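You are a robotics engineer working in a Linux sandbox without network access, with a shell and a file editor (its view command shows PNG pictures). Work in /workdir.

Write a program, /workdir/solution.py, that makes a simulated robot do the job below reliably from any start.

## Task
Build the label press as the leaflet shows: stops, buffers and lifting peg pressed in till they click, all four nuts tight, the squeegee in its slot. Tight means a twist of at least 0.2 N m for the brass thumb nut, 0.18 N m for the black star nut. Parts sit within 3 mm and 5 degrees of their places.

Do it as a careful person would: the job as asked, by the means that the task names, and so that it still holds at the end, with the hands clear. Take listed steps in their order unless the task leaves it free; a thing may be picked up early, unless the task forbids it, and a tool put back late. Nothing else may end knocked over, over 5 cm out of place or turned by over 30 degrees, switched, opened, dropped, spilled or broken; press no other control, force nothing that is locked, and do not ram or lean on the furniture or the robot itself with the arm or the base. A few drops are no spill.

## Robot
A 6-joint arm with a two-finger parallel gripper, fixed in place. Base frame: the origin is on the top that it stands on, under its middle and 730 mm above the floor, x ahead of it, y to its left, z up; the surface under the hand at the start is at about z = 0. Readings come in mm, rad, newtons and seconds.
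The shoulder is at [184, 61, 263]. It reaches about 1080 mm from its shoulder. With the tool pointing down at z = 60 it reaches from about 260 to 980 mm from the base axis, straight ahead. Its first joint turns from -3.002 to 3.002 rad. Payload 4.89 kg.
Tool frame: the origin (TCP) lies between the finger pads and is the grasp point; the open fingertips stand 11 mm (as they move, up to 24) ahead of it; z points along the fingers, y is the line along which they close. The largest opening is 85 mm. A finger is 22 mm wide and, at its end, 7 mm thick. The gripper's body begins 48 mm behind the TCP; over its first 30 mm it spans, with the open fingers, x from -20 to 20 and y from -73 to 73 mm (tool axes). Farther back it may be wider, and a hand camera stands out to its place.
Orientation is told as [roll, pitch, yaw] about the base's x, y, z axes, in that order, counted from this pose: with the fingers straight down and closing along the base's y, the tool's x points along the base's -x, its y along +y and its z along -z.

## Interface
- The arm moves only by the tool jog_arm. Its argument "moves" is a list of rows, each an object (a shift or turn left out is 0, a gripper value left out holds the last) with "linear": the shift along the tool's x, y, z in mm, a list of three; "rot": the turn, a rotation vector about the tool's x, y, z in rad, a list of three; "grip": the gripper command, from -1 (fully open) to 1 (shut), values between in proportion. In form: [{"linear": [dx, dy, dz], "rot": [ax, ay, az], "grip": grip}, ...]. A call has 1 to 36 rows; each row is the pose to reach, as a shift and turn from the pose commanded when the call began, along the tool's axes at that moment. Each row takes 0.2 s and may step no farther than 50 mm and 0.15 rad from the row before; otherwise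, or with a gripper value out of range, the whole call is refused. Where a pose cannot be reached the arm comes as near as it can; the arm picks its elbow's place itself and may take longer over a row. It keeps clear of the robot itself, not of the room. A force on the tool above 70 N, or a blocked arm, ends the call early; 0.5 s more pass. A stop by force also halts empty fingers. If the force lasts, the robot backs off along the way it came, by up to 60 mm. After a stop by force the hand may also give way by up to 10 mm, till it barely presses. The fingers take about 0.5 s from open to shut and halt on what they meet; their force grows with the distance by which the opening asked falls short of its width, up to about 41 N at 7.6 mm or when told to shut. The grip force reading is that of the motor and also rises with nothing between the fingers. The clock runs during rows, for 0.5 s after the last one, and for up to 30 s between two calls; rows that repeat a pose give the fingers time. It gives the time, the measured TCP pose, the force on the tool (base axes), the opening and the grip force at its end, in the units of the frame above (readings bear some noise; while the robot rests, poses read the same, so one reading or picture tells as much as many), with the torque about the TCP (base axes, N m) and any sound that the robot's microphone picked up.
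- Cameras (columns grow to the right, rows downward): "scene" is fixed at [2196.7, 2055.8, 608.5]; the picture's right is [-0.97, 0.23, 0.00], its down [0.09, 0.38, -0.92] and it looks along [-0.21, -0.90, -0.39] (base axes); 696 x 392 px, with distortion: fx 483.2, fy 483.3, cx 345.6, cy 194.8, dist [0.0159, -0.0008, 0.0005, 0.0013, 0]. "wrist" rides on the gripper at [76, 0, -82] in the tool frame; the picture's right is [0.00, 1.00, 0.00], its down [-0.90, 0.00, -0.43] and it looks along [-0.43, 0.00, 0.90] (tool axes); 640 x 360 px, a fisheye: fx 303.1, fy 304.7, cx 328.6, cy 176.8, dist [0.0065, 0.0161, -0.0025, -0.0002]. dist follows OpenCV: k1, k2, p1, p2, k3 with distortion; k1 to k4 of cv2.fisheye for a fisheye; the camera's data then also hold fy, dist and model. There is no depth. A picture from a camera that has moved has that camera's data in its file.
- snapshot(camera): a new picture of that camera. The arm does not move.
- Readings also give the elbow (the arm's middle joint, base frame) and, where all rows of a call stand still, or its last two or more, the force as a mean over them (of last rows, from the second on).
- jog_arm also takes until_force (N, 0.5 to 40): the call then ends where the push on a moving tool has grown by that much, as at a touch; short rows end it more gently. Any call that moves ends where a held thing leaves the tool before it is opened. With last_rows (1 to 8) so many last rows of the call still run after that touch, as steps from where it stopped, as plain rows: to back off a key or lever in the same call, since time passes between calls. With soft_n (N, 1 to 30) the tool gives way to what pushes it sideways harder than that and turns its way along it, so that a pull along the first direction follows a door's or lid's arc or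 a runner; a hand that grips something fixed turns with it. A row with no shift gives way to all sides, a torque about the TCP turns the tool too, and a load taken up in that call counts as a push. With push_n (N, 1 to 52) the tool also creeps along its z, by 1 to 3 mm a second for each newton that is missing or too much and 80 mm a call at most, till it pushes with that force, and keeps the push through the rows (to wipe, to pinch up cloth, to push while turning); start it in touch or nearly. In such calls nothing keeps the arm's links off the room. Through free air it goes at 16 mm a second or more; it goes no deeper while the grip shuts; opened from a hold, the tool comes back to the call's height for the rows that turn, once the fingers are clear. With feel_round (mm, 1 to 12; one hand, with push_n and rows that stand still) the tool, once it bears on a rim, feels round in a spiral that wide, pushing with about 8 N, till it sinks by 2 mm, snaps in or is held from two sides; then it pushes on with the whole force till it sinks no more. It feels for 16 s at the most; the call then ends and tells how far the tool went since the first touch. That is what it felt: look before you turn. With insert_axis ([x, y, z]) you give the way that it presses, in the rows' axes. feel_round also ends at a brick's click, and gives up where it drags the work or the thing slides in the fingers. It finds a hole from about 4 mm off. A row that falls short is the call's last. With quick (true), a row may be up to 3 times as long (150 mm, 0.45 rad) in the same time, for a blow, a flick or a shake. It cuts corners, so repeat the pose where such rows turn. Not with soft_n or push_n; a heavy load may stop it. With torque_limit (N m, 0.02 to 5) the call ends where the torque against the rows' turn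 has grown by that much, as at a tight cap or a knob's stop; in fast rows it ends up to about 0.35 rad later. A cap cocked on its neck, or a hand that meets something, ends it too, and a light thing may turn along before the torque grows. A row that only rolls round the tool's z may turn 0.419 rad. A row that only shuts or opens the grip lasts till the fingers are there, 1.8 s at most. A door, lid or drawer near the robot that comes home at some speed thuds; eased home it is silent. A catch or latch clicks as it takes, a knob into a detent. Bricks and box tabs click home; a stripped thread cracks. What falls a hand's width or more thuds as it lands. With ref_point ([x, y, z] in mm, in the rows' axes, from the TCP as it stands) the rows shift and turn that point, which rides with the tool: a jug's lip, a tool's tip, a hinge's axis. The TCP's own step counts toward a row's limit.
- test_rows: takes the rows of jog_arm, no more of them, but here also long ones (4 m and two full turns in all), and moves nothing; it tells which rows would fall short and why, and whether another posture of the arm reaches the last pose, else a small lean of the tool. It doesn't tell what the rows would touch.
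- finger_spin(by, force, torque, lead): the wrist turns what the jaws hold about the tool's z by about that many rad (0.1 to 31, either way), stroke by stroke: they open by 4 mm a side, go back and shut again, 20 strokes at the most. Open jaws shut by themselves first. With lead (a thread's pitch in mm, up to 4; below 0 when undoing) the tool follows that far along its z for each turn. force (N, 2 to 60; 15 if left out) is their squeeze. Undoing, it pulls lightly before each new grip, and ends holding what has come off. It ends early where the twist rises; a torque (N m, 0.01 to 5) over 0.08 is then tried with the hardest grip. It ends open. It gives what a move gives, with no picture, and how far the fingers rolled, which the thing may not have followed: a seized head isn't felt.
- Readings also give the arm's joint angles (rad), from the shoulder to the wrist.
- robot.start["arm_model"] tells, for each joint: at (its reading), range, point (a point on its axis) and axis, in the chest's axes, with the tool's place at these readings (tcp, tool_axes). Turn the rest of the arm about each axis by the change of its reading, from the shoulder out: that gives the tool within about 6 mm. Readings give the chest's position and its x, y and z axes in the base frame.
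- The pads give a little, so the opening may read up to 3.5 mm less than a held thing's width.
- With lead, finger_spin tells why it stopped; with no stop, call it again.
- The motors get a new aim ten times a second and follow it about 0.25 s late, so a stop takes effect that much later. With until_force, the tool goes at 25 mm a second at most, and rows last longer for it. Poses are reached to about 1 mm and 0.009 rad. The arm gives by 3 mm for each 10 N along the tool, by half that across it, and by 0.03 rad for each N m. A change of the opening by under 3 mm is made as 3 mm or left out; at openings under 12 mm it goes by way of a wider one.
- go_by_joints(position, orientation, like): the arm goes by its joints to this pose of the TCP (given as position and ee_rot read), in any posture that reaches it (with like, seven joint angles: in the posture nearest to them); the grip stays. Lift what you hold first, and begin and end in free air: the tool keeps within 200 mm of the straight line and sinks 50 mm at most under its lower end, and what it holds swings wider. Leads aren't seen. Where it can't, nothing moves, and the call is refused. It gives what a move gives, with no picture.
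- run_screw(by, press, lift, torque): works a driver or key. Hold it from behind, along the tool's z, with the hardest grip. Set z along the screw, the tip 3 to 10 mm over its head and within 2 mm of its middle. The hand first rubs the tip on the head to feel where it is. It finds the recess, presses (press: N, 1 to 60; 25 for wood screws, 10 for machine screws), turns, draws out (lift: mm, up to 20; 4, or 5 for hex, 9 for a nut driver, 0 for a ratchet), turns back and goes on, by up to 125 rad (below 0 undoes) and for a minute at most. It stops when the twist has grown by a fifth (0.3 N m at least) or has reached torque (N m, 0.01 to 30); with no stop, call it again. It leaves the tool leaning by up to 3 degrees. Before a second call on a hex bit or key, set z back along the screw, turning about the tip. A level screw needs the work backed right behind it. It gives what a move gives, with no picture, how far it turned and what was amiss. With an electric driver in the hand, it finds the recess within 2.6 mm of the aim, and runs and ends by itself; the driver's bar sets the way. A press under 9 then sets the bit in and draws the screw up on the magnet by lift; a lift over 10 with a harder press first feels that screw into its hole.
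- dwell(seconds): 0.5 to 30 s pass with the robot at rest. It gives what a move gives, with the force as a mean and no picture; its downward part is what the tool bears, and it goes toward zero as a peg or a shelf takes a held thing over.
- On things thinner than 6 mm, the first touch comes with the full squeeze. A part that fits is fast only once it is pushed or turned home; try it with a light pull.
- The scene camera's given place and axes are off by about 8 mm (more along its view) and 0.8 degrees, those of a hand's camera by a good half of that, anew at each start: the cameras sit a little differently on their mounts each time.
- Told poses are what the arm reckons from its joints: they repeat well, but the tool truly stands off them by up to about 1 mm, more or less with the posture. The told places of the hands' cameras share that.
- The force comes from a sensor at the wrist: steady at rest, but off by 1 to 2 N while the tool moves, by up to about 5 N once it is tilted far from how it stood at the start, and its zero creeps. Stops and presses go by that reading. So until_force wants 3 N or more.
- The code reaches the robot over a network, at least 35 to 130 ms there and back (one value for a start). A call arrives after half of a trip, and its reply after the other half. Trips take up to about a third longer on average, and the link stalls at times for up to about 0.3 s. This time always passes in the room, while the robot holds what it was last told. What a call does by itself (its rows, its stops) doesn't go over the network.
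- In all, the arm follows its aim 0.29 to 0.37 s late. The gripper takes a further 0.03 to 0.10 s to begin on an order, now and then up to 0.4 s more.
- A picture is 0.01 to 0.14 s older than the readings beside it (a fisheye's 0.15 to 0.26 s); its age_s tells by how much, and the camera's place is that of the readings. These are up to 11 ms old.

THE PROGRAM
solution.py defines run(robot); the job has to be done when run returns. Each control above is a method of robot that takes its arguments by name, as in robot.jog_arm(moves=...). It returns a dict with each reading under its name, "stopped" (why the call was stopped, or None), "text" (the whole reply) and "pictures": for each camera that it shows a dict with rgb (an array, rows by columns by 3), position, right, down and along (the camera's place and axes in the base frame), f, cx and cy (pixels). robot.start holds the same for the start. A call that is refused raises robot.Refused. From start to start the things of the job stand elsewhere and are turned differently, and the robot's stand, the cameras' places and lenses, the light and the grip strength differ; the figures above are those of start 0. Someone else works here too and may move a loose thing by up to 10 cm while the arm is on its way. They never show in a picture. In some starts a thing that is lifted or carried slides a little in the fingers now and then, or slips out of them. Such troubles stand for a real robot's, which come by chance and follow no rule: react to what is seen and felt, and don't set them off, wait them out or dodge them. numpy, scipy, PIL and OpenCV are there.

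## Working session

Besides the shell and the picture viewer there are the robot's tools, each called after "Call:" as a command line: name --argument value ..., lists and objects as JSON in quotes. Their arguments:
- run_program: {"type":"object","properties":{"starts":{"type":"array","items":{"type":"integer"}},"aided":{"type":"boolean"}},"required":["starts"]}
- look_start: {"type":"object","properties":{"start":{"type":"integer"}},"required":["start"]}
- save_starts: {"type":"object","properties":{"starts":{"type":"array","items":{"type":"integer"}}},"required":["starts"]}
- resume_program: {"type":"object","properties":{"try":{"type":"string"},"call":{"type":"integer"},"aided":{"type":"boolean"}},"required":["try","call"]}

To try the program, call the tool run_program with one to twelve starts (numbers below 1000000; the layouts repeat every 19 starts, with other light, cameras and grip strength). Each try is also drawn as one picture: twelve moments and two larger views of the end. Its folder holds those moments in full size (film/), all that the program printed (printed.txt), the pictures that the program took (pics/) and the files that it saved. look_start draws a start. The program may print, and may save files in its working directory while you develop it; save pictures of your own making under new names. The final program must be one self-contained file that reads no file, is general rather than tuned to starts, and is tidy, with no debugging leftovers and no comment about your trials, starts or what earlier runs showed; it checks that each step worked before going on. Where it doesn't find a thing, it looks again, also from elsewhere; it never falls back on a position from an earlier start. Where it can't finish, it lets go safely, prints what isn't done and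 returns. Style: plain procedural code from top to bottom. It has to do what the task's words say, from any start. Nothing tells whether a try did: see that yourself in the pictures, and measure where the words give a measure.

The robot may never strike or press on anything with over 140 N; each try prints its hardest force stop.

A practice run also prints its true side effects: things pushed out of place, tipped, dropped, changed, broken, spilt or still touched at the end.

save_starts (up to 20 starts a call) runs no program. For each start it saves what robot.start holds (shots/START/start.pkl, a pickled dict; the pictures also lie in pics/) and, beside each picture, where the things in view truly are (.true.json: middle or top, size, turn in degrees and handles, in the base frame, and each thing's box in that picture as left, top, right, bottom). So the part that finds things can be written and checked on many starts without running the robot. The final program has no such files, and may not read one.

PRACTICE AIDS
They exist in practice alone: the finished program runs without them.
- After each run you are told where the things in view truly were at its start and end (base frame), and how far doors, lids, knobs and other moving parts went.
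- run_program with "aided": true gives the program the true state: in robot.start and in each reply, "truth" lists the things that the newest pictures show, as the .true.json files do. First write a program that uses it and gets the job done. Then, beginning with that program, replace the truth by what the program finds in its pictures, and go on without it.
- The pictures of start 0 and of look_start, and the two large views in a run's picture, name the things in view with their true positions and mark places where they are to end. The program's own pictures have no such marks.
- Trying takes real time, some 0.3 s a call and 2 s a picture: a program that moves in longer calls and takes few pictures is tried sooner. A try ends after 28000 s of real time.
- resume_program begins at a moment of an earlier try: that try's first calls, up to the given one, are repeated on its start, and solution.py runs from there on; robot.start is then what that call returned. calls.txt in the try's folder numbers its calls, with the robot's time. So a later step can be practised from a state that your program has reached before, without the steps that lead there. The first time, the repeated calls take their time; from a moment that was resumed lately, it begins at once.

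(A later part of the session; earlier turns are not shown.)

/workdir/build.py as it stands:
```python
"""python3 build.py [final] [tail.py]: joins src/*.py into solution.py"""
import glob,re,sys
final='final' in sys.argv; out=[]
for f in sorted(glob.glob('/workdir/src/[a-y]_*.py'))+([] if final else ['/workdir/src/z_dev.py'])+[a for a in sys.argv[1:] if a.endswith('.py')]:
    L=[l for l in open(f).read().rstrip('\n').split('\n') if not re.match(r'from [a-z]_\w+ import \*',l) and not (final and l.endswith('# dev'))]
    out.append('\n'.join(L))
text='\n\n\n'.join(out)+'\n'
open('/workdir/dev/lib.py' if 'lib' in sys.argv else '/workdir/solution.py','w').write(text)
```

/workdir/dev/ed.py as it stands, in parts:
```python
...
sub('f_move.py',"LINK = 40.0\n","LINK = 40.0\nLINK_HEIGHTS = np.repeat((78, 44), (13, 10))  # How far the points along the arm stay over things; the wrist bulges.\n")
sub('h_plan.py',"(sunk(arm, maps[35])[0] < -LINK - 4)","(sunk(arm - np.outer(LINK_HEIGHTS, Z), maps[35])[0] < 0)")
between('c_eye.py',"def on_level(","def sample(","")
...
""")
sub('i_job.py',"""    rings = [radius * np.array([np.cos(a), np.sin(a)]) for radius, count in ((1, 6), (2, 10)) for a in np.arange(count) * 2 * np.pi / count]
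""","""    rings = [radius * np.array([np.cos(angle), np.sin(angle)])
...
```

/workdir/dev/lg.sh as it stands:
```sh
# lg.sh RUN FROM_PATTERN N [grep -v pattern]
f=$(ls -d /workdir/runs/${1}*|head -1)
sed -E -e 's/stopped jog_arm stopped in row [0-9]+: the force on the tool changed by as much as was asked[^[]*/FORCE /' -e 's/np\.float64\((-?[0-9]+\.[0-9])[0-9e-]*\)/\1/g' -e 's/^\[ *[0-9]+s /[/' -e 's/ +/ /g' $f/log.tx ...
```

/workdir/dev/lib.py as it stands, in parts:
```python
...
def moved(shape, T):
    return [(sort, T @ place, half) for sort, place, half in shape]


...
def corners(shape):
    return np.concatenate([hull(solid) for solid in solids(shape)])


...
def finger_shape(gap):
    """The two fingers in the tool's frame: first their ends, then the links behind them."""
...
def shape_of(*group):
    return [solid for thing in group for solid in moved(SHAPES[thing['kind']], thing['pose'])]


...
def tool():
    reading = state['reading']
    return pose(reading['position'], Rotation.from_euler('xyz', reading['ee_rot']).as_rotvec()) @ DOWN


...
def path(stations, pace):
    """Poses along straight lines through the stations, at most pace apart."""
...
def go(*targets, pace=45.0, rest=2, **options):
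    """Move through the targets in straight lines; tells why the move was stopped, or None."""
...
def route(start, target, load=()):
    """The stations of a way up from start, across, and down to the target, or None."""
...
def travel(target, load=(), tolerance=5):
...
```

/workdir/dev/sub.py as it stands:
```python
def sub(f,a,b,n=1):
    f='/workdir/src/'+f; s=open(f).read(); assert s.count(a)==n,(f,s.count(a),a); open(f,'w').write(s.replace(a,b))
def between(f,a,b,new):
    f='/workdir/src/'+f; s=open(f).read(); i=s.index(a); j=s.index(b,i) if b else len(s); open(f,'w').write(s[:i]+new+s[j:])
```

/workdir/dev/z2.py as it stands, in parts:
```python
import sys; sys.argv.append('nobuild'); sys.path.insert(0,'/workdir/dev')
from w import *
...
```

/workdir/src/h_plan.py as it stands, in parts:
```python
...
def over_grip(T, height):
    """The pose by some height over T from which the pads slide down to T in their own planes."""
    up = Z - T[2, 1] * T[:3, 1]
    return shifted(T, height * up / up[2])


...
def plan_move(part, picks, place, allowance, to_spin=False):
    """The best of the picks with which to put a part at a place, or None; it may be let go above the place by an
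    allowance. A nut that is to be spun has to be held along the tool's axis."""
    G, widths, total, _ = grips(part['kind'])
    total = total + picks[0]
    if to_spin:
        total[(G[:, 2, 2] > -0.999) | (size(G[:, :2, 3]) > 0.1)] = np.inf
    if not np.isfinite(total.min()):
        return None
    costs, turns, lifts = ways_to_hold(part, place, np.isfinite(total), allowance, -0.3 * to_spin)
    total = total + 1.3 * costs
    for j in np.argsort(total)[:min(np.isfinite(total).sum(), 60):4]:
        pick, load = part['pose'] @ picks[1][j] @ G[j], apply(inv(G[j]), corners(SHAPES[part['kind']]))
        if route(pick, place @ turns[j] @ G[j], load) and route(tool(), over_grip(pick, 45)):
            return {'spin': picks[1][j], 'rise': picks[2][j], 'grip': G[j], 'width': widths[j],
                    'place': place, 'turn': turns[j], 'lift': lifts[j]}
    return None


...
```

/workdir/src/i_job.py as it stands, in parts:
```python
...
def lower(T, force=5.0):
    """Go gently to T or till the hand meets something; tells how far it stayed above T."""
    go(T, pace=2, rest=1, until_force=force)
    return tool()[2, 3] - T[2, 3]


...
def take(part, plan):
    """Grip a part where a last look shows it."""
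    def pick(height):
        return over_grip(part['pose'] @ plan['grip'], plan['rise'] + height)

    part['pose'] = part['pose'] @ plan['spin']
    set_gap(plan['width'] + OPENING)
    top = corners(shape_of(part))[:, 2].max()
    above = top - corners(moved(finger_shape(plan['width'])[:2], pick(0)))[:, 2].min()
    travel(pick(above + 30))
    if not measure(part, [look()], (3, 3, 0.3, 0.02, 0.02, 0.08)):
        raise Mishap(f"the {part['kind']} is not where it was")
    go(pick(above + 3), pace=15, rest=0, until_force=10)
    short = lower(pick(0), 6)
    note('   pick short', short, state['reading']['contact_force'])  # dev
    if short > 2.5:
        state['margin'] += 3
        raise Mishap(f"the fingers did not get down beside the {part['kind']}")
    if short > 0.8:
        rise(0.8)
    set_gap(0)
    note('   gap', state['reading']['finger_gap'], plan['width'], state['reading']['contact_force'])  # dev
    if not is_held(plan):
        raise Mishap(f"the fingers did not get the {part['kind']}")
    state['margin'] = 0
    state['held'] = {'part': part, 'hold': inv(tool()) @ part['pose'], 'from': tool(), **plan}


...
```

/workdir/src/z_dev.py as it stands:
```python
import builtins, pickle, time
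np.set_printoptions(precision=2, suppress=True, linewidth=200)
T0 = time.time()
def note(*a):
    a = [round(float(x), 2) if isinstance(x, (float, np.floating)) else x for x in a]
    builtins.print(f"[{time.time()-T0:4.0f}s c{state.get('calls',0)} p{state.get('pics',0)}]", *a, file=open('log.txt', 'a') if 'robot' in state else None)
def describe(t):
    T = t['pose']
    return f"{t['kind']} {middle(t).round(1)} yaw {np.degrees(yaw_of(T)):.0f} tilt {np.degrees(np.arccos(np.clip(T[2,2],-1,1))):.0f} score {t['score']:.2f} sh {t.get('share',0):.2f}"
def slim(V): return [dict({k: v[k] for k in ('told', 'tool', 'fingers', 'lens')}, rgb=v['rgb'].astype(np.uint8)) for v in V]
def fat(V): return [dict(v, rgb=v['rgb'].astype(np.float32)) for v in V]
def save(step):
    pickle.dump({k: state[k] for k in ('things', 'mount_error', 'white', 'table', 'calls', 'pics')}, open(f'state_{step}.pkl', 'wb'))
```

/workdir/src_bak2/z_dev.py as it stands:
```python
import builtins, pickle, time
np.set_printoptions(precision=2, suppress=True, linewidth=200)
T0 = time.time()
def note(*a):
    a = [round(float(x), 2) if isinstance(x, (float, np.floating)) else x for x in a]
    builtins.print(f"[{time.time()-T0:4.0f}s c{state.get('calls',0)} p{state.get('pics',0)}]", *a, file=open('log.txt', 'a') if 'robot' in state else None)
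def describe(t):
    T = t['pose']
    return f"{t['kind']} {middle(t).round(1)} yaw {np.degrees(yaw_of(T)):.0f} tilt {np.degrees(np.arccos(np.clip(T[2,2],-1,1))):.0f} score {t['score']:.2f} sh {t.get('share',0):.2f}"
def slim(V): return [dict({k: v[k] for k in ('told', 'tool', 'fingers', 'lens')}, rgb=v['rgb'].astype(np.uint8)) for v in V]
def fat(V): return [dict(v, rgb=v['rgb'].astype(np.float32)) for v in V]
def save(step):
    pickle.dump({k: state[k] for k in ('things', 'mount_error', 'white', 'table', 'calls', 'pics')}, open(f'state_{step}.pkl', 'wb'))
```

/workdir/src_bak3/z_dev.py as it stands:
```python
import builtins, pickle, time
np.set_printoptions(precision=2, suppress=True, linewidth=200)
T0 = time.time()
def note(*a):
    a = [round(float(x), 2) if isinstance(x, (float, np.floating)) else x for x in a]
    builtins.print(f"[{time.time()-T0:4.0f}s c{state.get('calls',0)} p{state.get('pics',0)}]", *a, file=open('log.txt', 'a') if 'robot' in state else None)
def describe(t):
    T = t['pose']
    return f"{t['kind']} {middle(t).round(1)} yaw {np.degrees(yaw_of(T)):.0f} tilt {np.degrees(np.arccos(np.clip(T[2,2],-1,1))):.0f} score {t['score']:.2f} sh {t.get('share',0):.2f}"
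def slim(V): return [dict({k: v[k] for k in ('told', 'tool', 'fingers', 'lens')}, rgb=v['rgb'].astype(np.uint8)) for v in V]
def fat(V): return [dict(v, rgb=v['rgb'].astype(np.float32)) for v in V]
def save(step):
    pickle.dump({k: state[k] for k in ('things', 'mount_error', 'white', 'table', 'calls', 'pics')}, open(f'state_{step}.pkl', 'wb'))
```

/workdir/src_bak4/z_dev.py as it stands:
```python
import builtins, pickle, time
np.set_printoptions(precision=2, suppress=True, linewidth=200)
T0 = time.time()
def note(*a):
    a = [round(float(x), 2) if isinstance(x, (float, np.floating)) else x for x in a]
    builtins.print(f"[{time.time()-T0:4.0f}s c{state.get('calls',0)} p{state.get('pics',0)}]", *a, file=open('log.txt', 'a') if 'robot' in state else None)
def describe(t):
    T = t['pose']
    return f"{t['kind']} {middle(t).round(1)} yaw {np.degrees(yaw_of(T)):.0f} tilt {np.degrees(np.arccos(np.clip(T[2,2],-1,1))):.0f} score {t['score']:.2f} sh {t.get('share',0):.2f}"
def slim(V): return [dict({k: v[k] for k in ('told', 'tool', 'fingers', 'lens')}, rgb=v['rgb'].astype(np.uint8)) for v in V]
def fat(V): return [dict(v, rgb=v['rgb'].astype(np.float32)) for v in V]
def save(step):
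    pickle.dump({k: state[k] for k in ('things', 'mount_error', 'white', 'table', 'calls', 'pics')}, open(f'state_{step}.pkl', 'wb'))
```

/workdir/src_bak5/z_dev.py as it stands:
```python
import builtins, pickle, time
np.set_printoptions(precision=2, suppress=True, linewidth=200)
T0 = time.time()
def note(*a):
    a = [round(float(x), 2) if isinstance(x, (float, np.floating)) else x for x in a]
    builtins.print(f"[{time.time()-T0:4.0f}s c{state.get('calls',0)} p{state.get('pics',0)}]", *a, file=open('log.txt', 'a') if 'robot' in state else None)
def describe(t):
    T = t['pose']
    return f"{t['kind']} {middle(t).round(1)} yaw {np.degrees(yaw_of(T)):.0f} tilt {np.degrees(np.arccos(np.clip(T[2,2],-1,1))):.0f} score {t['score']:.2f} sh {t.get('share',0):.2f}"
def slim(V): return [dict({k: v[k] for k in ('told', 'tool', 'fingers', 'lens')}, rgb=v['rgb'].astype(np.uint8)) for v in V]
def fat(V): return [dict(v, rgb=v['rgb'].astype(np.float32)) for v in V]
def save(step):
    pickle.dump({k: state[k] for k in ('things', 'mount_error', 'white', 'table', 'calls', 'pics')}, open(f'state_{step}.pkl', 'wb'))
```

```bash
cd /workdir; bash dev/lg.sh 062_start218 "STEP 0" 90 "refit\|press \|FORCE" | cut -c1-200 | sed '/STEP 3/,$d'; echo;  bash dev/lg.sh 062_start213 "STEP 15" 60 "refit\|press \|FORCE" | cut -c1-200 | sed '/STEP 16/,$d'
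```

```text
[c61 p30] STEP 0 ('stop', 'base', (-28, -25, 14.0))
[c61 p30] plan stop [ 510.9 -238.9 26.5] yaw -0 tilt 0 score 0.82 sh 0.93 ('goal', 13.7, -0.0)
[c65 p31] measure stop [-0.25 0.12 -0.02] [-2.3 -1.73 -0.01] 0.82 0.95 0.75
[c67 p31] pick short -0.08 [0.5, 0.3, 0.1]
[c68 p31] gap 13.7 13.7 [0.8, 0.2, 0.4]
[c72 p32] measure stop [-0.26 0.41 -0.01] [ 0.1 0.81 -0. ] 0.33 0.58 0.32
[c74 p32] fit_in 0 (0, 0) left 1.06 depth -0.7 [0.5, -0.2, 1.1] [-0.04, 0.06, 0.03]
[c77 p33] measure stop [0.05 0.14 0.93] [-2.52 -1.1 0. ] 0.88 0.93 0.91
[c89 p33] STEP 1 ('stop', 'base', (-28, 25, 14.0))
[c89 p33] plan stop [ 272.5 -265.7 15.9] yaw 136 tilt 90 score 0.68 sh 0.72 (array([ 472. , -200. , 15.85]), 13.7, -0.0)
[c94 p34] measure stop [ 1.42 -1.72 0.01] [-0.09 -0.11 1.62] 0.0 0.07 0.0
[c94 p34] MISHAP the stop is not where it was
[c104 p38] measure stop [ 0. -0. 0.] [-0. -0. -0.] 0.0 0.0 0.0
[c104 p38] search stop [ 272.5 -265.65] 51.85 ['stop [ 463.7 -113. 15.9] yaw 101 tilt 90 score 0.63 sh 0.68', 'stop [ 299.1 -251.5 15.9] yaw -23 tilt 90 score 0.76 sh 0.79']
[c104 p38] plan stop [ 299.1 -251.5 15.9] yaw -23 tilt 90 score 0.76 sh 0.79 (array([ 472. , -200. , 15.85]), 13.7, -0.0)
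[c108 p39] measure stop [ 0.28 0.22 -0. ] [-1.83 -3.6 16.51] 0.66 0.74 0.78
[c110 p39] pick short 0.1 [0.5, -0.6, 0.4]
[c111 p39] gap 13.7 13.7 [0.4, -0.2, 0.6]
[c118 p40] measure stop [ 0.88 1.03 -0. ] [ 0.94 -0.05 -72. ] 0.16 0.32 0.24
[c118 p40] MISHAP the stop is not where it was put
[c128 p44] measure stop [0.78 0. 0.19] [-24.05 -0.7 5.8 ] 0.17 0.33 0.28
[c128 p44] search stop [ 471.84 -194.5 ] 51.85 ['stop [ 463.7 -113. 15.9] yaw 101 tilt 90 score 0.63 sh 0.68', 'stop [ 475.4 -193.9 15.9] yaw -89 tilt 90 score 0.74 sh 0.79']
[c128 p44] plan stop [ 475.4 -193.9 15.9] yaw -89 tilt 90 score 0.74 sh 0.79 (array([ 472. , -200. , 15.85]), 19.7, -0.0)
[c132 p45] measure stop [0.32 0.29 0.01] [-0.57 -0.01 8.44] 0.88 0.91 0.93
[c134 p45] pick short -0.23 [0.1, -0.1, 1.1]
[c135 p45] gap 20.0 19.7 [0.0, 0.2, 1.4]
[c142 p46] measure stop [0.12 0.65 0.01] [-0.67 -0.02 9.17] 0.92 0.95 0.93
[c142 p46] plan stop [ 471.9 -193.8 15.9] yaw 2 tilt 90 score 0.74 sh 0.79 (array([ 507.31, -194.95, 21. ]), 13.7, 3.7)
[c147 p47] measure stop [-0.04 -0.6 -0.01] [ 0.73 0.04 20.15] 0.57 0.59 0.92
[c149 p47] pick short 3.53 [0.1, 0.7, 0.8]
[c149 p47] MISHAP the fingers did not get down beside the stop
[c159 p51] measure stop [0.12 0.5 0.57] [ 4.47 0.26 -11.15] 0.7 0.73 0.91
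[c171 p57] board fittings board [ 383.9 -138.5 4.5] yaw 5 tilt 0 score 0.82 sh 0.00
[c171 p57] plan stop [ 472.1 -193.4 15.9] yaw -89 tilt 90 score 0.67 sh 0.72 (array([ 420. , -248. , 15.85]), 19.7, -0.0)
[c175 p58] measure stop [-0.66 -0.88 -0. ] [ -1.47 -0.1 -33.2 ] 0.83 0.85 0.96
[c177 p58] pick short 0.98 [0.2, 0.7, 0.0]
[c179 p58] gap 20.0 19.7 [0.4, 0.3, 0.1]
[c186 p59] measure stop [-0.34 -0.5 -0.01] [-1.23 0.04 16.59] 0.85 0.88 0.94
[c186 p59] plan stop [ 419.6 -254. 15.8] yaw 179 tilt 90 score 0.67 sh 0.72 (array([ 508.9 , -194.38, 21. ]), 13.7, 3.1)
[c191 p60] measure stop [-0.31 -0.36 -0.01] [ 1.46 -0.01 -12.41] 0.69 0.79 0.75
[c193 p60] pick short -0.44 [-2.2, -2.0, -1.1]
[c194 p60] gap 13.7 13.7 [-2.3, -2.2, -0.7]
[c198 p61] measure stop [-0.1 -0.02 -0.02] [-0.16 0.09 -0. ] 0.54 0.68 0.62
[c200 p61] fit_in 0 (0, 0) left 3.79 depth 3.32 [0.7, 0.7, 0.0] [-0.05, 0.05, -0.07]
[c203 p62] measure stop [-0.58 0.77 -0.04] [-0.25 2.23 -0. ] 0.7 0.83 0.7
[c203 p62] plan stop [ 508.3 -193.6 26.5] yaw -69 tilt 0 score 0.67 sh 0.72 ('goal', 13.7, -0.0)
[c208 p63] measure stop [ 0.23 -0.31 -0.01] [-1.74 -2.17 0.07] 0.8 0.93 0.74
[c210 p63] pick short 0.34 [0.6, 0.2, 0.3]
[c211 p63] gap 13.7 13.7 [0.6, 0.3, 0.5]
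[c215 p64] measure stop [0.56 0.4 0.01] [-0.14 0.84 0.01] 0.4 0.68 0.34
[c217 p64] fit_in 0 (0, 0) left 1.09 depth -0.7 [-0.2, 0.0, 1.0] [-0.02, -0.03, 0.0]
[c220 p65] measure stop [0.1 0.17 1.44] [-3.02 -1.67 0. ] 0.83 0.88 0.89
[c230 p65] STEP 2 ('stop', 'base', (30, -53, 14.0))
[c230 p65] plan stop [ 473. -111.3 15.9] yaw -96 tilt 90 score 0.57 sh 0.63 (array([ 472. , -200. , 16.14]), 19.7, -0.0)
[c235 p66] measure stop [-0.29 0.23 0. ] [ 0.66 0.11 36.41] 0.8 0.83 0.94
[c237 p66] pick short -0.33 [0.4, -0.2, 0.4]
[c238 p66] gap 20.0 19.7 [0.4, 0.0, 0.0]
[c245 p67] measure stop [ 0.22 0.47 -0. ] [ 1.77 0.04 17.33] 0.87 0.89 0.96
[c245 p67] plan stop [ 472. -194. 16.2] yaw 3 tilt 90 score 0.57 sh 0.63 ('goal', 13.7, 4.8)
[c250 p68] measure stop [-0.29 -0.43 -0.02] [1.21 0.06 6.48] 0.54 0.57 0.92
[c252 p68] pick short 3.14 [0.4, 0.1, 0.3]
[c252 p68] MISHAP the fingers did not get down beside the stop
[c262 p72] measure stop [-0.17 0.21 -0.01] [-11.82 -0.63 -31.56] 0.75 0.81 0.86
[c274 p78] board fittings board [ 383.9 -139. 4.5] yaw 5 tilt 0 score 0.87 sh 0.00
[c274 p78] plan stop [ 472.1 -194.1 15.9] yaw 90 tilt 90 score 0.71 sh 0.75 (array([ 420. , -248. , 15.85]), 19.7, -0.0)
[c278 p79] measure stop [-0.17 0.01 0.01] [-0.14 0.01 16.66] 0.89 0.91 0.96
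[c280 p79] pick short -0.14 [0.4, 0.2, 0.5]
[c281 p79] gap 20.0 19.7 [0.3, 0.1, -0.1]
[c288 p80] measure stop [0.42 0.16 0. ] [ 0.5 -0.01 9.63] 0.87 0.89 0.94
[c288 p80] plan stop [ 420.3 -253.3 15.9] yaw 179 tilt 90 score 0.71 sh 0.75 ('goal', 13.7, 4.2)
[c293 p81] measure stop [ 0.34 -0.42 0. ] [ 0.37 -0. -2.15] 0.63 0.73 0.73
[c295 p81] pick short -0.25 [-2.5, -2.1, -0.5]
[c296 p81] gap 13.7 13.7 [-2.5, -2.3, -0.2]
[c300 p82] measure stop [ 0.57 -0.26 -0.13] [-0.08 0.19 0. ] 0.5 0.63 0.64
[c302 p82] fit_in 0 (0, 0) left 4.95 depth 4.49 [0.5, -2.1, -0.7] [0.03, -0.2, -0.07]
[c305 p83] measure stop [0.11 0.06 1.05] [-1.61 -0.25 0. ] 0.73 0.83 0.78

[c491 p96] STEP 15 ('strip', 'hinge bar', (31, 0, 26))
[c491 p96] plan strip [ 626. -729.8 11.6] yaw 164 tilt 16 score 0.72 sh 0.89 (array([ 364., -788., 9.]), 20.0, -0.0)
[c492 p96] MISHAP there is no free way
[c501 p100] measure strip [ 0.3 -0.12 -0.91] [-0.85 -6.99 0.36] 0.74 0.85 0.76
[c501 p100] plan strip [ 626.3 -729.9 10.7] yaw -16 tilt 16 score 0.72 sh 0.89 (array([ 364., -788., 9.]), 20.0, 1.3)
[c505 p101] measure strip [-0.16 0. -0. ] [ 4.42 -0.93 1.67] 0.96 0.98 0.95
[c507 p101] pick short -0.26 [-0.4, -1.5, -0.9]
[c508 p101] gap 20.0 20.0 [0.2, -1.9, -0.2]
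[c515 p102] measure strip [ 0.5 -0.36 -0.01] [ 4.24 -4.46 -1.39] 0.95 1.0 0.91
[c515 p102] plan strip [ 364.5 -788.4 13. ] yaw -46 tilt 0 score 0.72 sh 0.89 ('goal', 20.0, -0.0)
[c520 p103] measure strip [-0.04 -0.87 0.01] [-5.13 3.46 -1.74] 0.84 1.0 0.71
[c522 p103] pick short 0.04 [-0.5, -0.8, 0.1]
[c523 p103] gap 20.0 20.0 [-0.1, -0.8, 0.1]
[c526 p104] measure strip [-0.1 -0.36 -0.01] [ 2.35 -0.07 -2.73] 0.85 0.87 0.96
[c528 p104] fit_in 0 (0, 0) left 0.26 depth -0.7 [-0.4, -0.7, 3.1] [-0.19, -0.08, -0.02]
[c531 p105] measure strip [-0.16 -0.21 -0.18] [-7.75 -0.74 6.34] 0.87 0.88 0.98
```

```bash
cd /workdir; python3 - <<'E'
import sys
sys.path.insert(0,'/workdir/dev')
from sub import *
sub('h_plan.py',"""        if route(pick, place @ turns[j] @ G[j], load) and route(tool(), over_grip(pick, 45)):
            return {'spin': picks[1][j], 'rise': picks[2][j], 'grip': G[j], 'width': widths[j],
""","""        above = corners(shape_of(part))[:, 2].max() - corners(moved(finger_shape(widths[j])[:2], pick))[:, 2].min()
        if route(pick, place @ turns[j] @ G[j], load) and route(tool(), over_grip(pick, above + 30)):
            return {'spin': picks[1][j], 'rise': picks[2][j], 'above': above, 'grip': G[j], 'width': widths[j],
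""")
sub('i_job.py',"""        return over_grip(part['pose'] @ plan['grip'], plan['rise'] + height)
""","""        return over_grip(part['pose'] @ plan['grip'], height)
""")
sub('i_job.py',"""    top = corners(shape_of(part))[:, 2].max()
    above = top - corners(moved(finger_shape(plan['width'])[:2], pick(0)))[:, 2].min()
    travel(pick(above + 30))
""","""    travel(pick(plan['above'] + 30))
""")
sub('i_job.py',"""    go(pick(above + 3), pace=15, rest=0, until_force=10)
    short = lower(pick(0), 6)
""","""    go(pick(plan['above'] + 3), pace=15, rest=0, until_force=10)
    short = lower(pick(plan['rise']), 6)
""")
E
sed -n '/^def take/,/^def held_points/p' src/i_job.py; grep -n "'rise'\|'above'" src/*.py | cut -c1-150
```

```text
def take(part, plan):
    """Grip a part where a last look shows it."""
    def pick(height):
        return over_grip(part['pose'] @ plan['grip'], height)

    part['pose'] = part['pose'] @ plan['spin']
    set_gap(plan['width'] + OPENING)
    travel(pick(plan['above'] + 30))
    if not measure(part, [look()], (3, 3, 0.3, 0.02, 0.02, 0.08)):
        raise Mishap(f"the {part['kind']} is not where it was")
    go(pick(plan['above'] + 3), pace=15, rest=0, until_force=10)
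    short = lower(pick(plan['rise']), 6)
    note('   pick short', short, state['reading']['contact_force'])  # dev
    if short > 2.5:
        state['margin'] += 3
        raise Mishap(f"the fingers did not get down beside the {part['kind']}")
    if short > 0.8:
        rise(0.8)
    set_gap(0)
    note('   gap', state['reading']['finger_gap'], plan['width'], state['reading']['contact_force'])  # dev
    if not is_held(plan):
        raise Mishap(f"the fingers did not get the {part['kind']}")
    state['margin'] = 0
    state['held'] = {'part': part, 'hold': inv(tool()) @ part['pose'], 'from': tool(), **plan}


def held_points():
src/h_plan.py:161:            return {'spin': picks[1][j], 'rise': picks[2][j], 'above': above, 'grip': G[j], 'width': widths[j],
src/i_job.py:41:    travel(pick(plan['above'] + 30))
src/i_job.py:44:    go(pick(plan['above'] + 3), pace=15, rest=0, until_force=10)
src/i_job.py:45:    short = lower(pick(plan['rise']), 6)
```

```bash
cd /workdir; python3 build.py; python3 -c "import solution"
```

```text
(no output)
```

Call:
run_program --starts '[212,215,216,217,226,249]'

```text
start 212: the program ran to its end; ended at 1568 s after 507 calls; force stops 0; side effects: none; picture: runs/063_start212/film.png
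truly, at the start (base frame, mm): press base middle [506.0, -432.0, 26.0], turned -176.0 degrees; blue shim middle [417.0, -229.0, 20.0], turned 90.0 degrees; white bearing block middle [343.0, -238.0, 16.0], turned -17.0 degrees; keeper plate middle [417.0, -109.0, 21.0], turned 90.0 degrees; blue shim middle [417.0, -169.0, 20.0], turned 90.0 degrees; white bearing block middle [322.0, -64.0, 16.0], turned 4.0 degrees; keeper plate middle [417.0, -49.0, 21.0], turned 90.0 degrees; hinge bar middle [524.0, -739.0, 31.0], turned 90.0 degrees; label screen middle [328.0, -864.0, 18.0], turned 36.0 degrees; orange clamp strip middle [594.0, -702.0, 19.0], turned 79.0 degrees; small squeegee middle [362.0, -634.0, 38.0], turned 90.0 degrees; red lay stop middle [562.0, -249.0, 22.0], turned 90.0 degrees; red lay stop middle [562.0, -205.0, 22.0], turned 90.0 degrees; red lay stop middle [327.0, -151.0, 16.0], turned -100.0 degrees; brass thumb nut middle [519.0, -246.0, 17.0], turned -19.0 degrees; black star nut middle [500.0, -109.0, 17.0], turned 90.0 degrees
truly, at the end (base frame, mm): press base middle [505.0, -431.0, 26.0], turned -176.0 degrees; white bearing block middle [412.0, -533.0, 26.0], turned 4.0 degrees; keeper plate middle [411.0, -533.0, 38.0], turned -176.0 degrees; blue shim middle [411.0, -533.0, 17.0], turned 4.0 degrees; white bearing block middle [613.0, -518.0, 26.0], turned 4.0 degrees; keeper plate middle [612.0, -519.0, 38.0], turned -176.0 degrees; hinge bar middle [510.0, -508.0, 41.0], turned -176.0 degrees; label screen middle [502.0, -411.0, 36.0], turned -175.0 degrees; orange clamp strip middle [509.0, -495.0, 49.0], turned 5.0 degrees; small squeegee middle [394.0, -374.0, 43.0], turned 4.0 degrees; brass thumb nut middle [413.0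, -555.0, 50.0], turned -49.0 degrees; brass thumb nut middle [614.0, -540.0, 50.0], turned -67.0 degrees; black star nut middle [554.0, -491.0, 61.0], turned -92.0 degrees; yellow lifting peg middle [495.0, -328.0, 52.0], turned 63.0 degrees; press leaflet middle [145.0, -361.0, 133.0], turned 90.0 degrees; fittings board middle [442.0, -139.0, 11.0], turned 90.0 degrees
truly, parts that move: white proof box left side turns from 90 (shut) to 0 (open) degrees: 0 at the start, 0 to 0 on the way, 0 at the end; white proof box left lid wing turns from 90 (shut) to 0 (open) degrees: 0 at the start, 0 to 0 on the way, 0 at the end
The press is built.

start 215: the program ran to its end; ended at 1569 s after 539 calls; force stops 0; side effects: none; picture: runs/063_start215/film.png
truly, at the start (base frame, mm): press base middle [391.0, -439.0, 26.0], turned 90.0 degrees; blue shim middle [351.0, -240.0, 20.0], turned 87.0 degrees; white bearing block middle [265.0, -239.0, 16.0], turned -18.0 degrees; keeper plate middle [358.0, -120.0, 21.0], turned 87.0 degrees; blue shim middle [355.0, -180.0, 20.0], turned 87.0 degrees; white bearing block middle [267.0, -27.0, 16.0], turned -87.0 degrees; keeper plate middle [362.0, -61.0, 21.0], turned 87.0 degrees; hinge bar middle [474.0, -743.0, 31.0], turned 95.0 degrees; label screen middle [289.0, -842.0, 18.0], turned -142.0 degrees; orange clamp strip middle [541.0, -691.0, 20.0], turned 104.0 degrees; small squeegee middle [302.0, -654.0, 38.0], turned 95.0 degrees; red lay stop middle [495.0, -269.0, 22.0], turned 87.0 degrees; red lay stop middle [497.0, -225.0, 22.0], turned 87.0 degrees; red lay stop middle [500.0, -181.0, 22.0], turned 87.0 degrees; black buffer middle [503.0, -137.0, 23.0], turned 87.0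 degrees; black buffer middle [480.0, -87.0, 18.0], turned -141.0 degrees
truly, at the end (base frame, mm): press base middle [391.0, -437.0, 26.0], turned 89.0 degrees; white bearing block middle [295.0, -536.0, 26.0], turned 89.0 degrees; keeper plate middle [298.0, -334.0, 38.0], turned 89.0 degrees; blue shim middle [299.0, -334.0, 16.0], turned 89.0 degrees; white bearing block middle [298.0, -333.0, 26.0], turned -91.0 degrees; keeper plate middle [294.0, -536.0, 38.0], turned 89.0 degrees; hinge bar middle [314.0, -436.0, 41.0], turned 89.0 degrees; label screen middle [411.0, -437.0, 36.0], turned 90.0 degrees; orange clamp strip middle [327.0, -436.0, 49.0], turned 90.0 degrees; small squeegee middle [458.0, -331.0, 43.0], turned 89.0 degrees; brass thumb nut middle [276.0, -333.0, 49.0], turned 102.0 degrees; black star nut middle [327.0, -481.0, 61.0], turned 108.0 degrees; black star nut middle [328.0, -391.0, 61.0], turned -11.0 degrees; yellow lifting peg middle [495.0, -437.0, 52.0], turned 55.0 degrees; press leaflet middle [82.0, -455.0, 133.0], turned 85.0 degrees; fittings board middle [382.0, -152.0, 11.0], turned 87.0 degrees
truly, parts that move: white proof box left side turns from 90 (shut) to 0 (open) degrees: 0 at the start, 0 to 0 on the way, 0 at the end; white proof box left lid wing turns from 90 (shut) to 0 (open) degrees: 0 at the start, 0 to 0 on the way, 0 at the end; white proof box lid flap turns from 90 (shut) to 0 (open) degrees: 0 at the start, 0 to 0 on the way, 0 at the end; white proof box lid turns from 90 (shut) to 0 (open) degrees: 0 at the start, 0 to 0 on the way, 0 at the end
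block: the hand was stopped as it rose
The press is built.

start 216: the program ran to its end; ended at 1632 s after 578 calls; force stops 0; side effects: none; picture: runs/063_start216/film.png
truly, at the start (base frame, mm): press base middle [442.0, -439.0, 26.0], turned 90.0 degrees; blue shim middle [390.0, -228.0, 19.0], turned 84.0 degrees; white bearing block middle [323.0, -230.0, 16.0], turned 159.0 degrees; keeper plate middle [402.0, -109.0, 21.0], turned 84.0 degrees; blue shim middle [396.0, -168.0, 19.0], turned 84.0 degrees; white bearing block middle [318.0, -75.0, 16.0], turned 174.0 degrees; keeper plate middle [408.0, -49.0, 21.0], turned 84.0 degrees; hinge bar middle [520.0, -739.0, 31.0], turned 87.0 degrees; label screen middle [331.0, -852.0, 18.0], turned -108.0 degrees; orange clamp strip middle [594.0, -798.0, 21.0], turned 105.0 degrees; small squeegee middle [363.0, -626.0, 38.0], turned 87.0 degrees; red lay stop middle [532.0, -262.0, 22.0], turned 84.0 degrees; red lay stop middle [512.0, -200.0, 16.0], turned 1.0 degrees; red lay stop middle [487.0, -17.0, 16.0], turned -93.0 degrees; black buffer middle [546.0, -131.0, 23.0], turned 84.0 degrees; black buffer middle [550.0, -87.0, 23.0], turned 84.0 degrees
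truly, at the end (base frame, mm): press base middle [442.0, -438.0, 26.0], turned 89.0 degrees; blue shim middle [346.0, -538.0, 16.0], turned 89.0 degrees; white bearing block middle [348.0, -336.0, 26.0], turned -91.0 degrees; keeper plate middle [348.0, -335.0, 37.0], turned 89.0 degrees; blue shim middle [348.0, -336.0, 16.0], turned 89.0 degrees; white bearing block middle [346.0, -537.0, 26.0], turned -90.0 degrees; keeper plate middle [346.0, -538.0, 37.0], turned 89.0 degrees; hinge bar middle [365.0, -438.0, 41.0], turned 90.0 degrees; label screen middle [461.0, -438.0, 36.0], turned 90.0 degrees; orange clamp strip middle [378.0, -439.0, 49.0], turned 90.0 degrees; small squeegee middle [508.0, -332.0, 43.0], turned 89.0 degrees; brass thumb nut middle [326.0, -335.0, 49.0], turned -107.0 degrees; brass thumb nut middle [324.0, -537.0, 49.0], turned 64.0 degrees; black star nut middle [378.0, -393.0, 61.0], turned 46.0 degrees; black star nut middle [378.0, -483.0, 61.0], turned 156.0 degrees; yellow lifting peg middle [545.0, -438.0, 52.0], turned -69.0 degrees
truly, parts that move: white proof box left lid wing turns from 90 (shut) to 0 (open) degrees: 0 at the start, 0 to 0 on the way, 0 at the end; white proof box left back ear turns from 90 (shut) to 0 (open) degrees: 0 at the start, 0 to 0 on the way, 0 at the end; white proof box left side turns from 90 (shut) to 0 (open) degrees: 0 at the start, 0 to 0 on the way, 0 at the end
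stop: the fingers did not get the stop
lifting peg: the lifting peg is not where it was put
The press is built.

start 217: the program ran to its end; ended at 1617 s after 580 calls; force stops 0; side effects: none; picture: runs/063_start217/film.png
truly, at the start (base frame, mm): press base middle [391.0, -439.0, 26.0], turned 90.0 degrees; blue shim middle [360.0, -220.0, 20.0], turned 90.0 degrees; white bearing block middle [287.0, -229.0, 16.0], turned -160.0 degrees; keeper plate middle [361.0, -100.0, 21.0], turned 90.0 degrees; blue shim middle [361.0, -160.0, 20.0], turned 90.0 degrees; white bearing block middle [274.0, -74.0, 16.0], turned 180.0 degrees; keeper plate middle [361.0, -40.0, 21.0], turned 90.0 degrees; hinge bar middle [493.0, -756.0, 31.0], turned 100.0 degrees; label screen middle [292.0, -865.0, 18.0], turned -150.0 degrees; orange clamp strip middle [555.0, -774.0, 21.0], turned 94.0 degrees; small squeegee middle [387.0, -660.0, 38.0], turned 59.0 degrees; red lay stop middle [478.0, -153.0, 16.0], turned 67.0 degrees; red lay stop middle [428.0, -190.0, 16.0], turned 115.0 degrees; red lay stop middle [462.0, -64.0, 16.0], turned 108.0 degrees; black buffer middle [466.0, -208.0, 18.0], turned 120.0 degrees; black buffer middle [506.0, -64.0, 23.0], turned 90.0 degrees
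truly, at the end (base frame, mm): press base middle [391.0, -437.0, 26.0], turned 89.0 degrees; blue shim middle [294.0, -538.0, 17.0], turned 90.0 degrees; white bearing block middle [297.0, -336.0, 26.0], turned -91.0 degrees; keeper plate middle [297.0, -335.0, 38.0], turned 89.0 degrees; white bearing block middle [295.0, -538.0, 26.0], turned 89.0 degrees; keeper plate middle [295.0, -537.0, 38.0], turned 89.0 degrees; hinge bar middle [314.0, -436.0, 41.0], turned 90.0 degrees; label screen middle [411.0, -436.0, 36.0], turned 91.0 degrees; orange clamp strip middle [327.0, -436.0, 49.0], turned 90.0 degrees; small squeegee middle [457.0, -331.0, 43.0], turned 90.0 degrees; brass thumb nut middle [275.0, -335.0, 50.0], turned -170.0 degrees; brass thumb nut middle [273.0, -537.0, 50.0], turned 152.0 degrees; black star nut middle [327.0, -481.0, 61.0], turned 58.0 degrees; black star nut middle [327.0, -391.0, 61.0], turned -130.0 degrees; yellow lifting peg middle [495.0, -435.0, 52.0], turned 66.0 degrees; fittings board middle [386.0, -130.0, 11.0], turned 90.0 degrees
truly, parts that move: white proof box left side turns from 90 (shut) to 0 (open) degrees: 0 at the start, 0 to 0 on the way, 0 at the end; white proof box left lid wing turns from 90 (shut) to 0 (open) degrees: 0 at the start, 0 to 0 on the way, 0 at the end; white proof box back wall turns from 90 (shut) to 0 (open) degrees: -0 at the start, -0 to -0 on the way, -0 at the end; white proof box inner wall turns from 90 (shut) to 0 (open) degrees: -0 at the start, -0 to -0 on the way, -0 at the end; white proof box front wall turns from 90 (shut) to 0 (open) degrees: -0 at the start, -0 to -0 on the way, -0 at the end; white proof box lid flap turns from 90 (shut) to 0 (open) degrees: 0 at the start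, 0 to 0 on the way, 0 at the end; white proof box lid turns from 90 (shut) to 0 (open) degrees: 0 at the start, 0 to 0 on the way, 0 at the end
The press is built.

start 226: the program ran to its end; ended at 1659 s after 564 calls; force stops 0; side effects: none; picture: runs/063_start226/film.png
truly, at the start (base frame, mm): press base middle [392.0, -389.0, 26.0], turned 90.0 degrees; blue shim middle [363.0, -181.0, 20.0], turned 93.0 degrees; white bearing block middle [275.0, -215.0, 16.0], turned 114.0 degrees; keeper plate middle [358.0, -62.0, 21.0], turned 93.0 degrees; blue shim middle [361.0, -122.0, 20.0], turned 93.0 degrees; white bearing block middle [269.0, -40.0, 16.0], turned -177.0 degrees; keeper plate middle [355.0, -2.0, 21.0], turned 93.0 degrees; hinge bar middle [475.0, -689.0, 31.0], turned 90.0 degrees; label screen middle [307.0, -813.0, 18.0], turned -24.0 degrees; orange clamp strip middle [574.0, -587.0, 10.0], turned -91.0 degrees; small squeegee middle [374.0, -630.0, 38.0], turned -135.0 degrees; red lay stop middle [507.0, -151.0, 22.0], turned -14.0 degrees; red lay stop middle [475.0, -72.0, 16.0], turned -91.0 degrees; red lay stop middle [505.0, -107.0, 22.0], turned 93.0 degrees; black buffer middle [503.0, -63.0, 23.0], turned 93.0 degrees; black buffer middle [501.0, -19.0, 23.0], turned 93.0 degrees
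truly, at the end (base frame, mm): press base middle [391.0, -388.0, 26.0], turned 89.0 degrees; blue shim middle [295.0, -488.0, 17.0], turned 90.0 degrees; white bearing block middle [297.0, -285.0, 26.0], turned 89.0 degrees; keeper plate middle [297.0, -286.0, 38.0], turned 90.0 degrees; blue shim middle [298.0, -285.0, 17.0], turned 89.0 degrees; white bearing block middle [295.0, -488.0, 26.0], turned 90.0 degrees; keeper plate middle [295.0, -488.0, 38.0], turned 89.0 degrees; hinge bar middle [314.0, -385.0, 41.0], turned 90.0 degrees; label screen middle [410.0, -387.0, 36.0], turned 90.0 degrees; orange clamp strip middle [327.0, -386.0, 49.0], turned -90.0 degrees; small squeegee middle [457.0, -282.0, 43.0], turned -91.0 degrees; brass thumb nut middle [273.0, -487.0, 50.0], turned 51.0 degrees; brass thumb nut middle [275.0, -285.0, 50.0], turned -120.0 degrees; black star nut middle [327.0, -431.0, 61.0], turned -105.0 degrees; black star nut middle [327.0, -341.0, 61.0], turned 89.0 degrees; yellow lifting peg middle [494.0, -388.0, 52.0], turned 62.0 degrees
truly, parts that move: white proof box left back ear turns from 90 (shut) to 0 (open) degrees: 0 at the start, 0 to 0 on the way, 0 at the end; white proof box left lid wing turns from 90 (shut) to 0 (open) degrees: 0 at the start, 0 to 0 on the way, 0 at the end; white proof box left side turns from 90 (shut) to 0 (open) degrees: 0 at the start, 0 to 0 on the way, 0 at the end; white proof box lid flap turns from 90 (shut) to 0 (open) degrees: 0 at the start, 0 to 0 on the way, 0 at the end; white proof box lid turns from 90 (shut) to 0 (open) degrees: 0 at the start, 0 to 0 on the way, 0 at the end
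stop: the hand was stopped on its way
strip: the strip is not where it was put
The press is built.

start 249: the program ran to its end; ended at 1013 s after 598 calls; force stops 1, the hardest at 70 N; side effects: none; picture: runs/063_start249/film.png
truly, at the start (base frame, mm): press base middle [466.0, -426.0, 26.0], turned -91.0 degrees; blue shim middle [416.0, -229.0, 20.0], turned 90.0 degrees; white bearing block middle [329.0, -194.0, 16.0], turned -180.0 degrees; keeper plate middle [416.0, -109.0, 21.0], turned 90.0 degrees; blue shim middle [416.0, -169.0, 20.0], turned 90.0 degrees; white bearing block middle [323.0, -107.0, 16.0], turned -67.0 degrees; keeper plate middle [416.0, -49.0, 21.0], turned 90.0 degrees; hinge bar middle [523.0, -728.0, 31.0], turned 91.0 degrees; label screen middle [346.0, -859.0, 18.0], turned -41.0 degrees; orange clamp strip middle [590.0, -727.0, 21.0], turned 91.0 degrees; small squeegee middle [387.0, -699.0, 38.0], turned -102.0 degrees; red lay stop middle [398.0, -264.0, 16.0], turned 172.0 degrees; red lay stop middle [530.0, -101.0, 16.0], turned 47.0 degrees; red lay stop middle [342.0, -247.0, 16.0], turned -163.0 degrees; black buffer middle [562.0, -160.0, 23.0], turned -65.0 degrees; black buffer middle [490.0, -108.0, 18.0], turned 70.0 degrees
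truly, at the end (base frame, mm): press base middle [466.0, -426.0, 26.0], turned -91.0 degrees; blue shim middle [416.0, -229.0, 20.0], turned 90.0 degrees; white bearing block middle [329.0, -194.0, 16.0], turned -180.0 degrees; keeper plate middle [416.0, -109.0, 21.0], turned 90.0 degrees; blue shim middle [416.0, -169.0, 20.0], turned 90.0 degrees; white bearing block middle [323.0, -107.0, 16.0], turned -67.0 degrees; keeper plate middle [416.0, -49.0, 21.0], turned 90.0 degrees; hinge bar middle [523.0, -728.0, 31.0], turned 91.0 degrees; label screen middle [346.0, -859.0, 18.0], turned -41.0 degrees; orange clamp strip middle [590.0, -727.0, 21.0], turned 91.0 degrees; small squeegee middle [387.0, -699.0, 38.0], turned -102.0 degrees; red lay stop middle [438.0, -372.0, 23.0], turned -72.0 degrees; red lay stop middle [495.0, -401.0, 15.0], turned -25.0 degrees; black buffer middle [562.0, -160.0, 23.0], turned -65.0 degrees; black buffer middle [491.0, -109.0, 18.0], turned -12.0 degrees; brass thumb nut middle [477.0, -256.0, 17.0], turned 104.0 degrees
stop: the stop is not where it was put
stop: the stop did not click
stop: the stop did not click
stop: the stop did not click
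stop: the stop did not click
stop: the stop did not click
stop: the stop did not click
stop: the stop did not click
stop: the stop did not click
stop: the stop did not click
stop: the stop did not click
stop: the stop did not click
stop: the stop did not click
stop: the stop did not click
Not done: stop, buffer, buffer, shim, shim, block, block, hinge bar, keeper, keeper, thumb nut, thumb nut, screen, strip, star nut, star nut, lifting peg, squeegee
```

```bash
cd /workdir; bash dev/lg.sh 063_start249 "STEP 2" 75 "refit" | cut -c1-170; grep -n "70 N" -B3 runs/063_start249/log.txt | cut -c1-150; tail -32 runs/063_start249/log.txt | cut -c1-150
```

```text
[c147 p36] STEP 2 ('stop', 'base', (30, -53, 14.0))
[c147 p36] plan stop [ 394. -263. 15.9] yaw -102 tilt 90 score 0.62 sh 0.66 (array([ 480. , -212. , 15.85]), 7.2, -0.0)
[c152 p37] measure stop [-0.22 -1.25 -0.01] [-0.42 -1.8 48.9 ] 0.75 0.81 0.85
[c154 p37] pick short -0.71 [-0.4, -0.4, -0.3]
[c155 p37] gap 7.5 7.2 [-0.6, -0.3, -0.1]
[c162 p38] measure stop [ 1.45 0.59 -0. ] [-1.05 -0.03 33.83] 0.68 0.71 0.92
[c162 p38] plan stop [ 481.1 -205.9 15.8] yaw -87 tilt 90 score 0.62 sh 0.66 (array([ 561.21, -247.64, 21. ]), 13.7, 3.7)
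[c167 p39] measure stop [ 0.09 -1.07 0. ] [0.18 0.02 6.67] 0.68 0.7 0.95
[c169 p39] pick short 0.14 [0.2, -0.1, -0.9]
[c170 p39] gap 13.9 13.7 [0.8, 0.3, -0.7]
[c174 p40] measure stop [ 0.09 0.15 -0.02] [-0.25 -0.38 -0. ] 0.58 0.69 0.7
[c176 p40] fit_in 0 (0, 0) left 3.53 depth 3.99 [-3.1, 1.1, -1.8] [0.04, -0.09, -0.12]
[c179 p41] measure stop [ 0.12 -0.24 -0.01] [ 0.18 0.16 -0. ] 0.75 0.81 0.86
[c179 p41] plan stop [ 561.3 -247.9 26.5] yaw 154 tilt 0 score 0.62 sh 0.66 ('goal', 13.7, -0.0)
[c184 p42] measure stop [ 0.47 -0.16 -0.01] [-1.86 0.54 0. ] 0.85 0.95 0.8
[c186 p42] pick short -0.11 [0.2, 0.0, -0.4]
[c187 p42] gap 13.9 13.7 [-0.5, -0.3, -0.2]
[c191 p43] slid [ 0.98 -1.92 -2.2 ] 0.39 0.76
[c191 p43] measure stop [ 0.06 0.02 -0. ] [-0.38 -0.02 -0. ] 0.66 0.76 0.75
[c193 p43] FORCE [436.0, -362.5, 50.0] [0.2, -0.6, 0.0]
[c193 p43] fit_in 0 (0, 0) left 6.09 depth -0.7 [0.2, -0.6, 0.0] [0.02, 0.01, 0.0]
[c194 p43] felt [ 1.85 -2.13 2.79] [-3.3, -7.2, 7.6]
[c197 p44] measure stop [ 0.33 -0. 0.29] [ 0.36 2.48 -0. ] 0.2 0.27 0.54
[c197 p44] measure stop [ 0.12 -0.08 0.53] [-3.96 43.09 -1.24] 0.17 0.23 0.55
[c197 p44] MISHAP the stop is not where it was put
[c207 p48] measure stop [ 0.35 -0.72 1.17] [-7.33 -5.33 0.03] 0.42 0.48 0.77
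[c219 p54] board fittings board [ 440.7 -137.8 4.5] yaw 0 tilt 0 score 0.94 sh 0.00
[c223 p54] FORCE [438.6, -371.9, 58.8] [-0.2, -0.7, 1.0]
[c223 p54] press [0. 0. 0.] [ 438.6 -371.9 58.8] False
[c224 p54] press [-1. 0.9 4.6] [ 438.7 -372. 58.7] False
[c225 p54] press [-1.3 1.2 8.1] [ 438.8 -372.1 58.6] False
[c226 p54] press [-0.3 4.5 14.2] [ 438.7 -372.1 58.5] False
[c227 p54] press [-0.7 2.1 19.2] [ 438.7 -372. 58.4] False
[c228 p54] press [-1.5 3.9 25.1] [ 438.7 -372.1 58.4] False
[c229 p54] press [-2.6 2. 29. ] [ 438.8 -372. 58.3] False
[c230 p54] press [ 0.4 1.9 33.3] [ 438.7 -372. 58.3] False
[c231 p54] press [-0.1 2.1 35.9] [ 438.7 -372. 58.3] False
[c232 p54] press [-1.2 2.2 41.4] [ 438.6 -371.8 58.2] False
[c233 p54] press [-2.1 4.3 48.5] [ 438.6 -371.8 58.2] False
[c234 p54] press [-2.3 4. 51.4] [ 438.6 -371.8 58.2] False
[c236 p54] MISHAP the stop did not click
[c246 p58] measure stop [ 0.18 -0.24 0.23] [-1.96 -2.4 0.01] 0.47 0.53 0.79
[c250 p58] FORCE [438.9, -372.2, 58.9] [-0.4, -0.6, 0.5]
[c250 p58] press [0. 0. 0.] [ 438.9 -372.2 58.9] False
[c251 p58] press [-0.7 1.4 4.7] [ 439. -372.3 58.8] False
[c252 p58] press [-1.6 2.7 10.1] [ 439. -372.4 58.7] False
[c253 p58] press [-2.1 0.6 13.4] [ 439. -372.4 58.6] False
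[c254 p58] press [-3.4 2.3 19.4] [ 439. -372.4 58.6] False
[c255 p58] press [-1.1 3.3 24.7] [ 439. -372.4 58.5] False
[c256 p58] press [-2.2 3.6 31.5] [ 439. -372.3 58.5] False
[c257 p58] press [-2.3 2.4 32.1] [ 439. -372.3 58.4] False
[c258 p58] press [ 0.4 0.1 34.5] [ 438.9 -372.2 58.4] False
[c259 p58] press [-0.3 2.2 40.6] [ 438.8 -372.2 58.4] False
[c260 p58] press [-1.4 3.4 46.7] [ 438.8 -372.2 58.4] False
[c261 p58] press [-2.1 4.6 51.7] [ 438.9 -372.3 58.2] False
[c263 p58] MISHAP the stop did not click
[c273 p62] measure stop [-0.01 0.63 -0.34] [ -2.8 -12.25 0.16] 0.48 0.53 0.84
[c277 p62] FORCE [438.0, -372.7, 58.9] [-0.2, -0.5, 0.6]
[c277 p62] press [0. 0. 0.] [ 438. -372.7 58.9] False
[c278 p62] press [-1. 0.2 4. ] [ 438.1 -372.9 58.8] False
[c279 p62] press [-2.1 0.8 11.2] [ 438.2 -372.9 58.7] False
[c280 p62] press [ 0. 0.8 15.3] [ 438. -372.9 58.6] False
[c281 p62] press [-2.5 1.2 18.9] [ 438.3 -373. 58.6] False
[c282 p62] press [-1.9 4.4 26.5] [ 438.1 -373. 58.5] False
[c283 p62] press [-1.8 2.3 30.6] [ 438.1 -372.9 58.5] False
[c284 p62] press [ 0.5 2.4 35.3] [ 438. -372.9 58.4] False
[c285 p62] press [-2.6 3.1 37. ] [ 438.1 -372.9 58.4] False
[c286 p62] press [-0.6 1. 43.5] [ 438. -372.8 58.4] False
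[c287 p62] press [-1.9 3.2 49.2] [ 438. -372.8 58.4] False
[c288 p62] press [-2.5 1.9 53.7] [ 438. -372.7 58.5] False
[c290 p62] MISHAP the stop did not click
[c300 p66] measure stop [0.34 0.29 0.01] [-9.1 0.31 -0.14] 0.46 0.51 0.82
[c304 p66] FORCE [438.0, -371.7, 59.2] [-0.3, -0.8, 0.9]
[c304 p66] press [0. 0. 0.] [ 438. -371.7 59.2] False
[c305 p66] press [-0.5 0.7 3.4] [ 438. -371.9 59.1] False
67-[ 350s c130 p35]    refit base 2 [-0.    0.54  0.22] [-0.44 -1.18 -4.18] 0.72
68-[ 350s c130 p35]    measure stop [ 0.29  0.01 -0.3 ] [ 0.09  0.43 -0.  ] 0.54 0.71 0.57
69-[ 352s c132 p35]    fit_in 0 (0, 0) left 6.19 depth 4.98 [-2.6, 0.4, -1.8] [-0.13, -0.16, 0.09]
70:[ 356s c133 p35]    stopped jog_arm stopped in row 2: the force on the tool passed its limit at 70 N (the readings are from after the stop); the co
[1028s c546 p110]     press [-1.4  0.1  8.6] [ 438.7 -372.1   58.9] False
[1030s c547 p110]     press [-0.1  0.2 12.6] [ 438.5 -372.1   58.8] False
[1032s c548 p110]     press [-0.7  2.8 19.5] [ 438.5 -372.1   58.8] False
[1033s c549 p110]     press [-1.1  4.4 24.3] [ 438.5 -372.2   58.7] False
[1035s c550 p110]     press [-1.3  1.2 26.9] [ 438.6 -372.1   58.7] False
[1037s c551 p110]     press [-2.4  2.  30.8] [ 438.6 -372.1   58.6] False
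[1039s c552 p110]     press [-0.1  3.8 36.3] [ 438.5 -372.1   58.6] False
[1041s c553 p110]     press [-1.   2.2 41.3] [ 438.5 -372.    58.6] False
[1042s c554 p110]     press [-1.3  3.1 46.1] [ 438.4 -372.2   58.4] False
[1044s c555 p110]     press [-2.3  1.9 51.1] [ 438.4 -372.1   58.4] False
[1048s c557 p110]   MISHAP the stop did not click
[1052s c563 p112]    refit base 3 [-0.04  0.08 -0.08] [-0.09 -0.08  1.41] 0.86
[1056s c567 p114]    measure stop [-0.45 -0.06  0.32] [-1.62 -4.31  0.16] 0.51 0.56 0.85
[1088s c579 p120]   board fittings board [ 440.7 -138.     4.5] yaw 0 tilt 0 score 0.93 sh 0.00
[1106s c583 p120]    stopped jog_arm stopped in row 3: the force on the tool changed by as much as was asked; the commanded pose now lies on the row's
[1106s c583 p120]     press [0. 0. 0.] [ 437.8 -371.4   59. ] False
[1107s c584 p120]     press [0.7 0.8 3.8] [ 437.6 -371.4   58.8] False
[1109s c585 p120]     press [0.1 2.6 9. ] [ 437.9 -371.4   58.6] False
[1111s c586 p120]     press [-1.6  1.4 14. ] [ 438.  -371.3   58.6] False
[1113s c587 p120]     press [ 0.5  2.1 19. ] [ 437.8 -371.3   58.5] False
[1114s c588 p120]     press [-0.1  3.2 23.9] [ 437.8 -371.3   58.5] False
[1116s c589 p120]     press [-0.3  1.1 26. ] [ 437.8 -371.2   58.4] False
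[1118s c590 p120]     press [-1.3  2.4 31.1] [ 437.8 -371.2   58.4] False
[1119s c591 p120]     press [-2.3  3.5 36.9] [ 437.8 -371.3   58.3] False
[1121s c592 p120]     press [-3.   1.9 41. ] [ 437.9 -371.3   58.3] False
[1122s c593 p120]     press [-0.5  3.  45.8] [ 437.8 -371.2   58.3] False
[1124s c594 p120]     press [-1.2  4.3 51.3] [ 437.8 -371.2   58.2] False
[1128s c596 p120]   MISHAP the stop did not click
[1130s c598 p120] final base [-0. -0.  0.]
[1130s c598 p120] final stop [-28. -25.  14.]
[1130s c598 p120] final stop [-28.  25.  14.]
[1130s c598 p120] END 2
```

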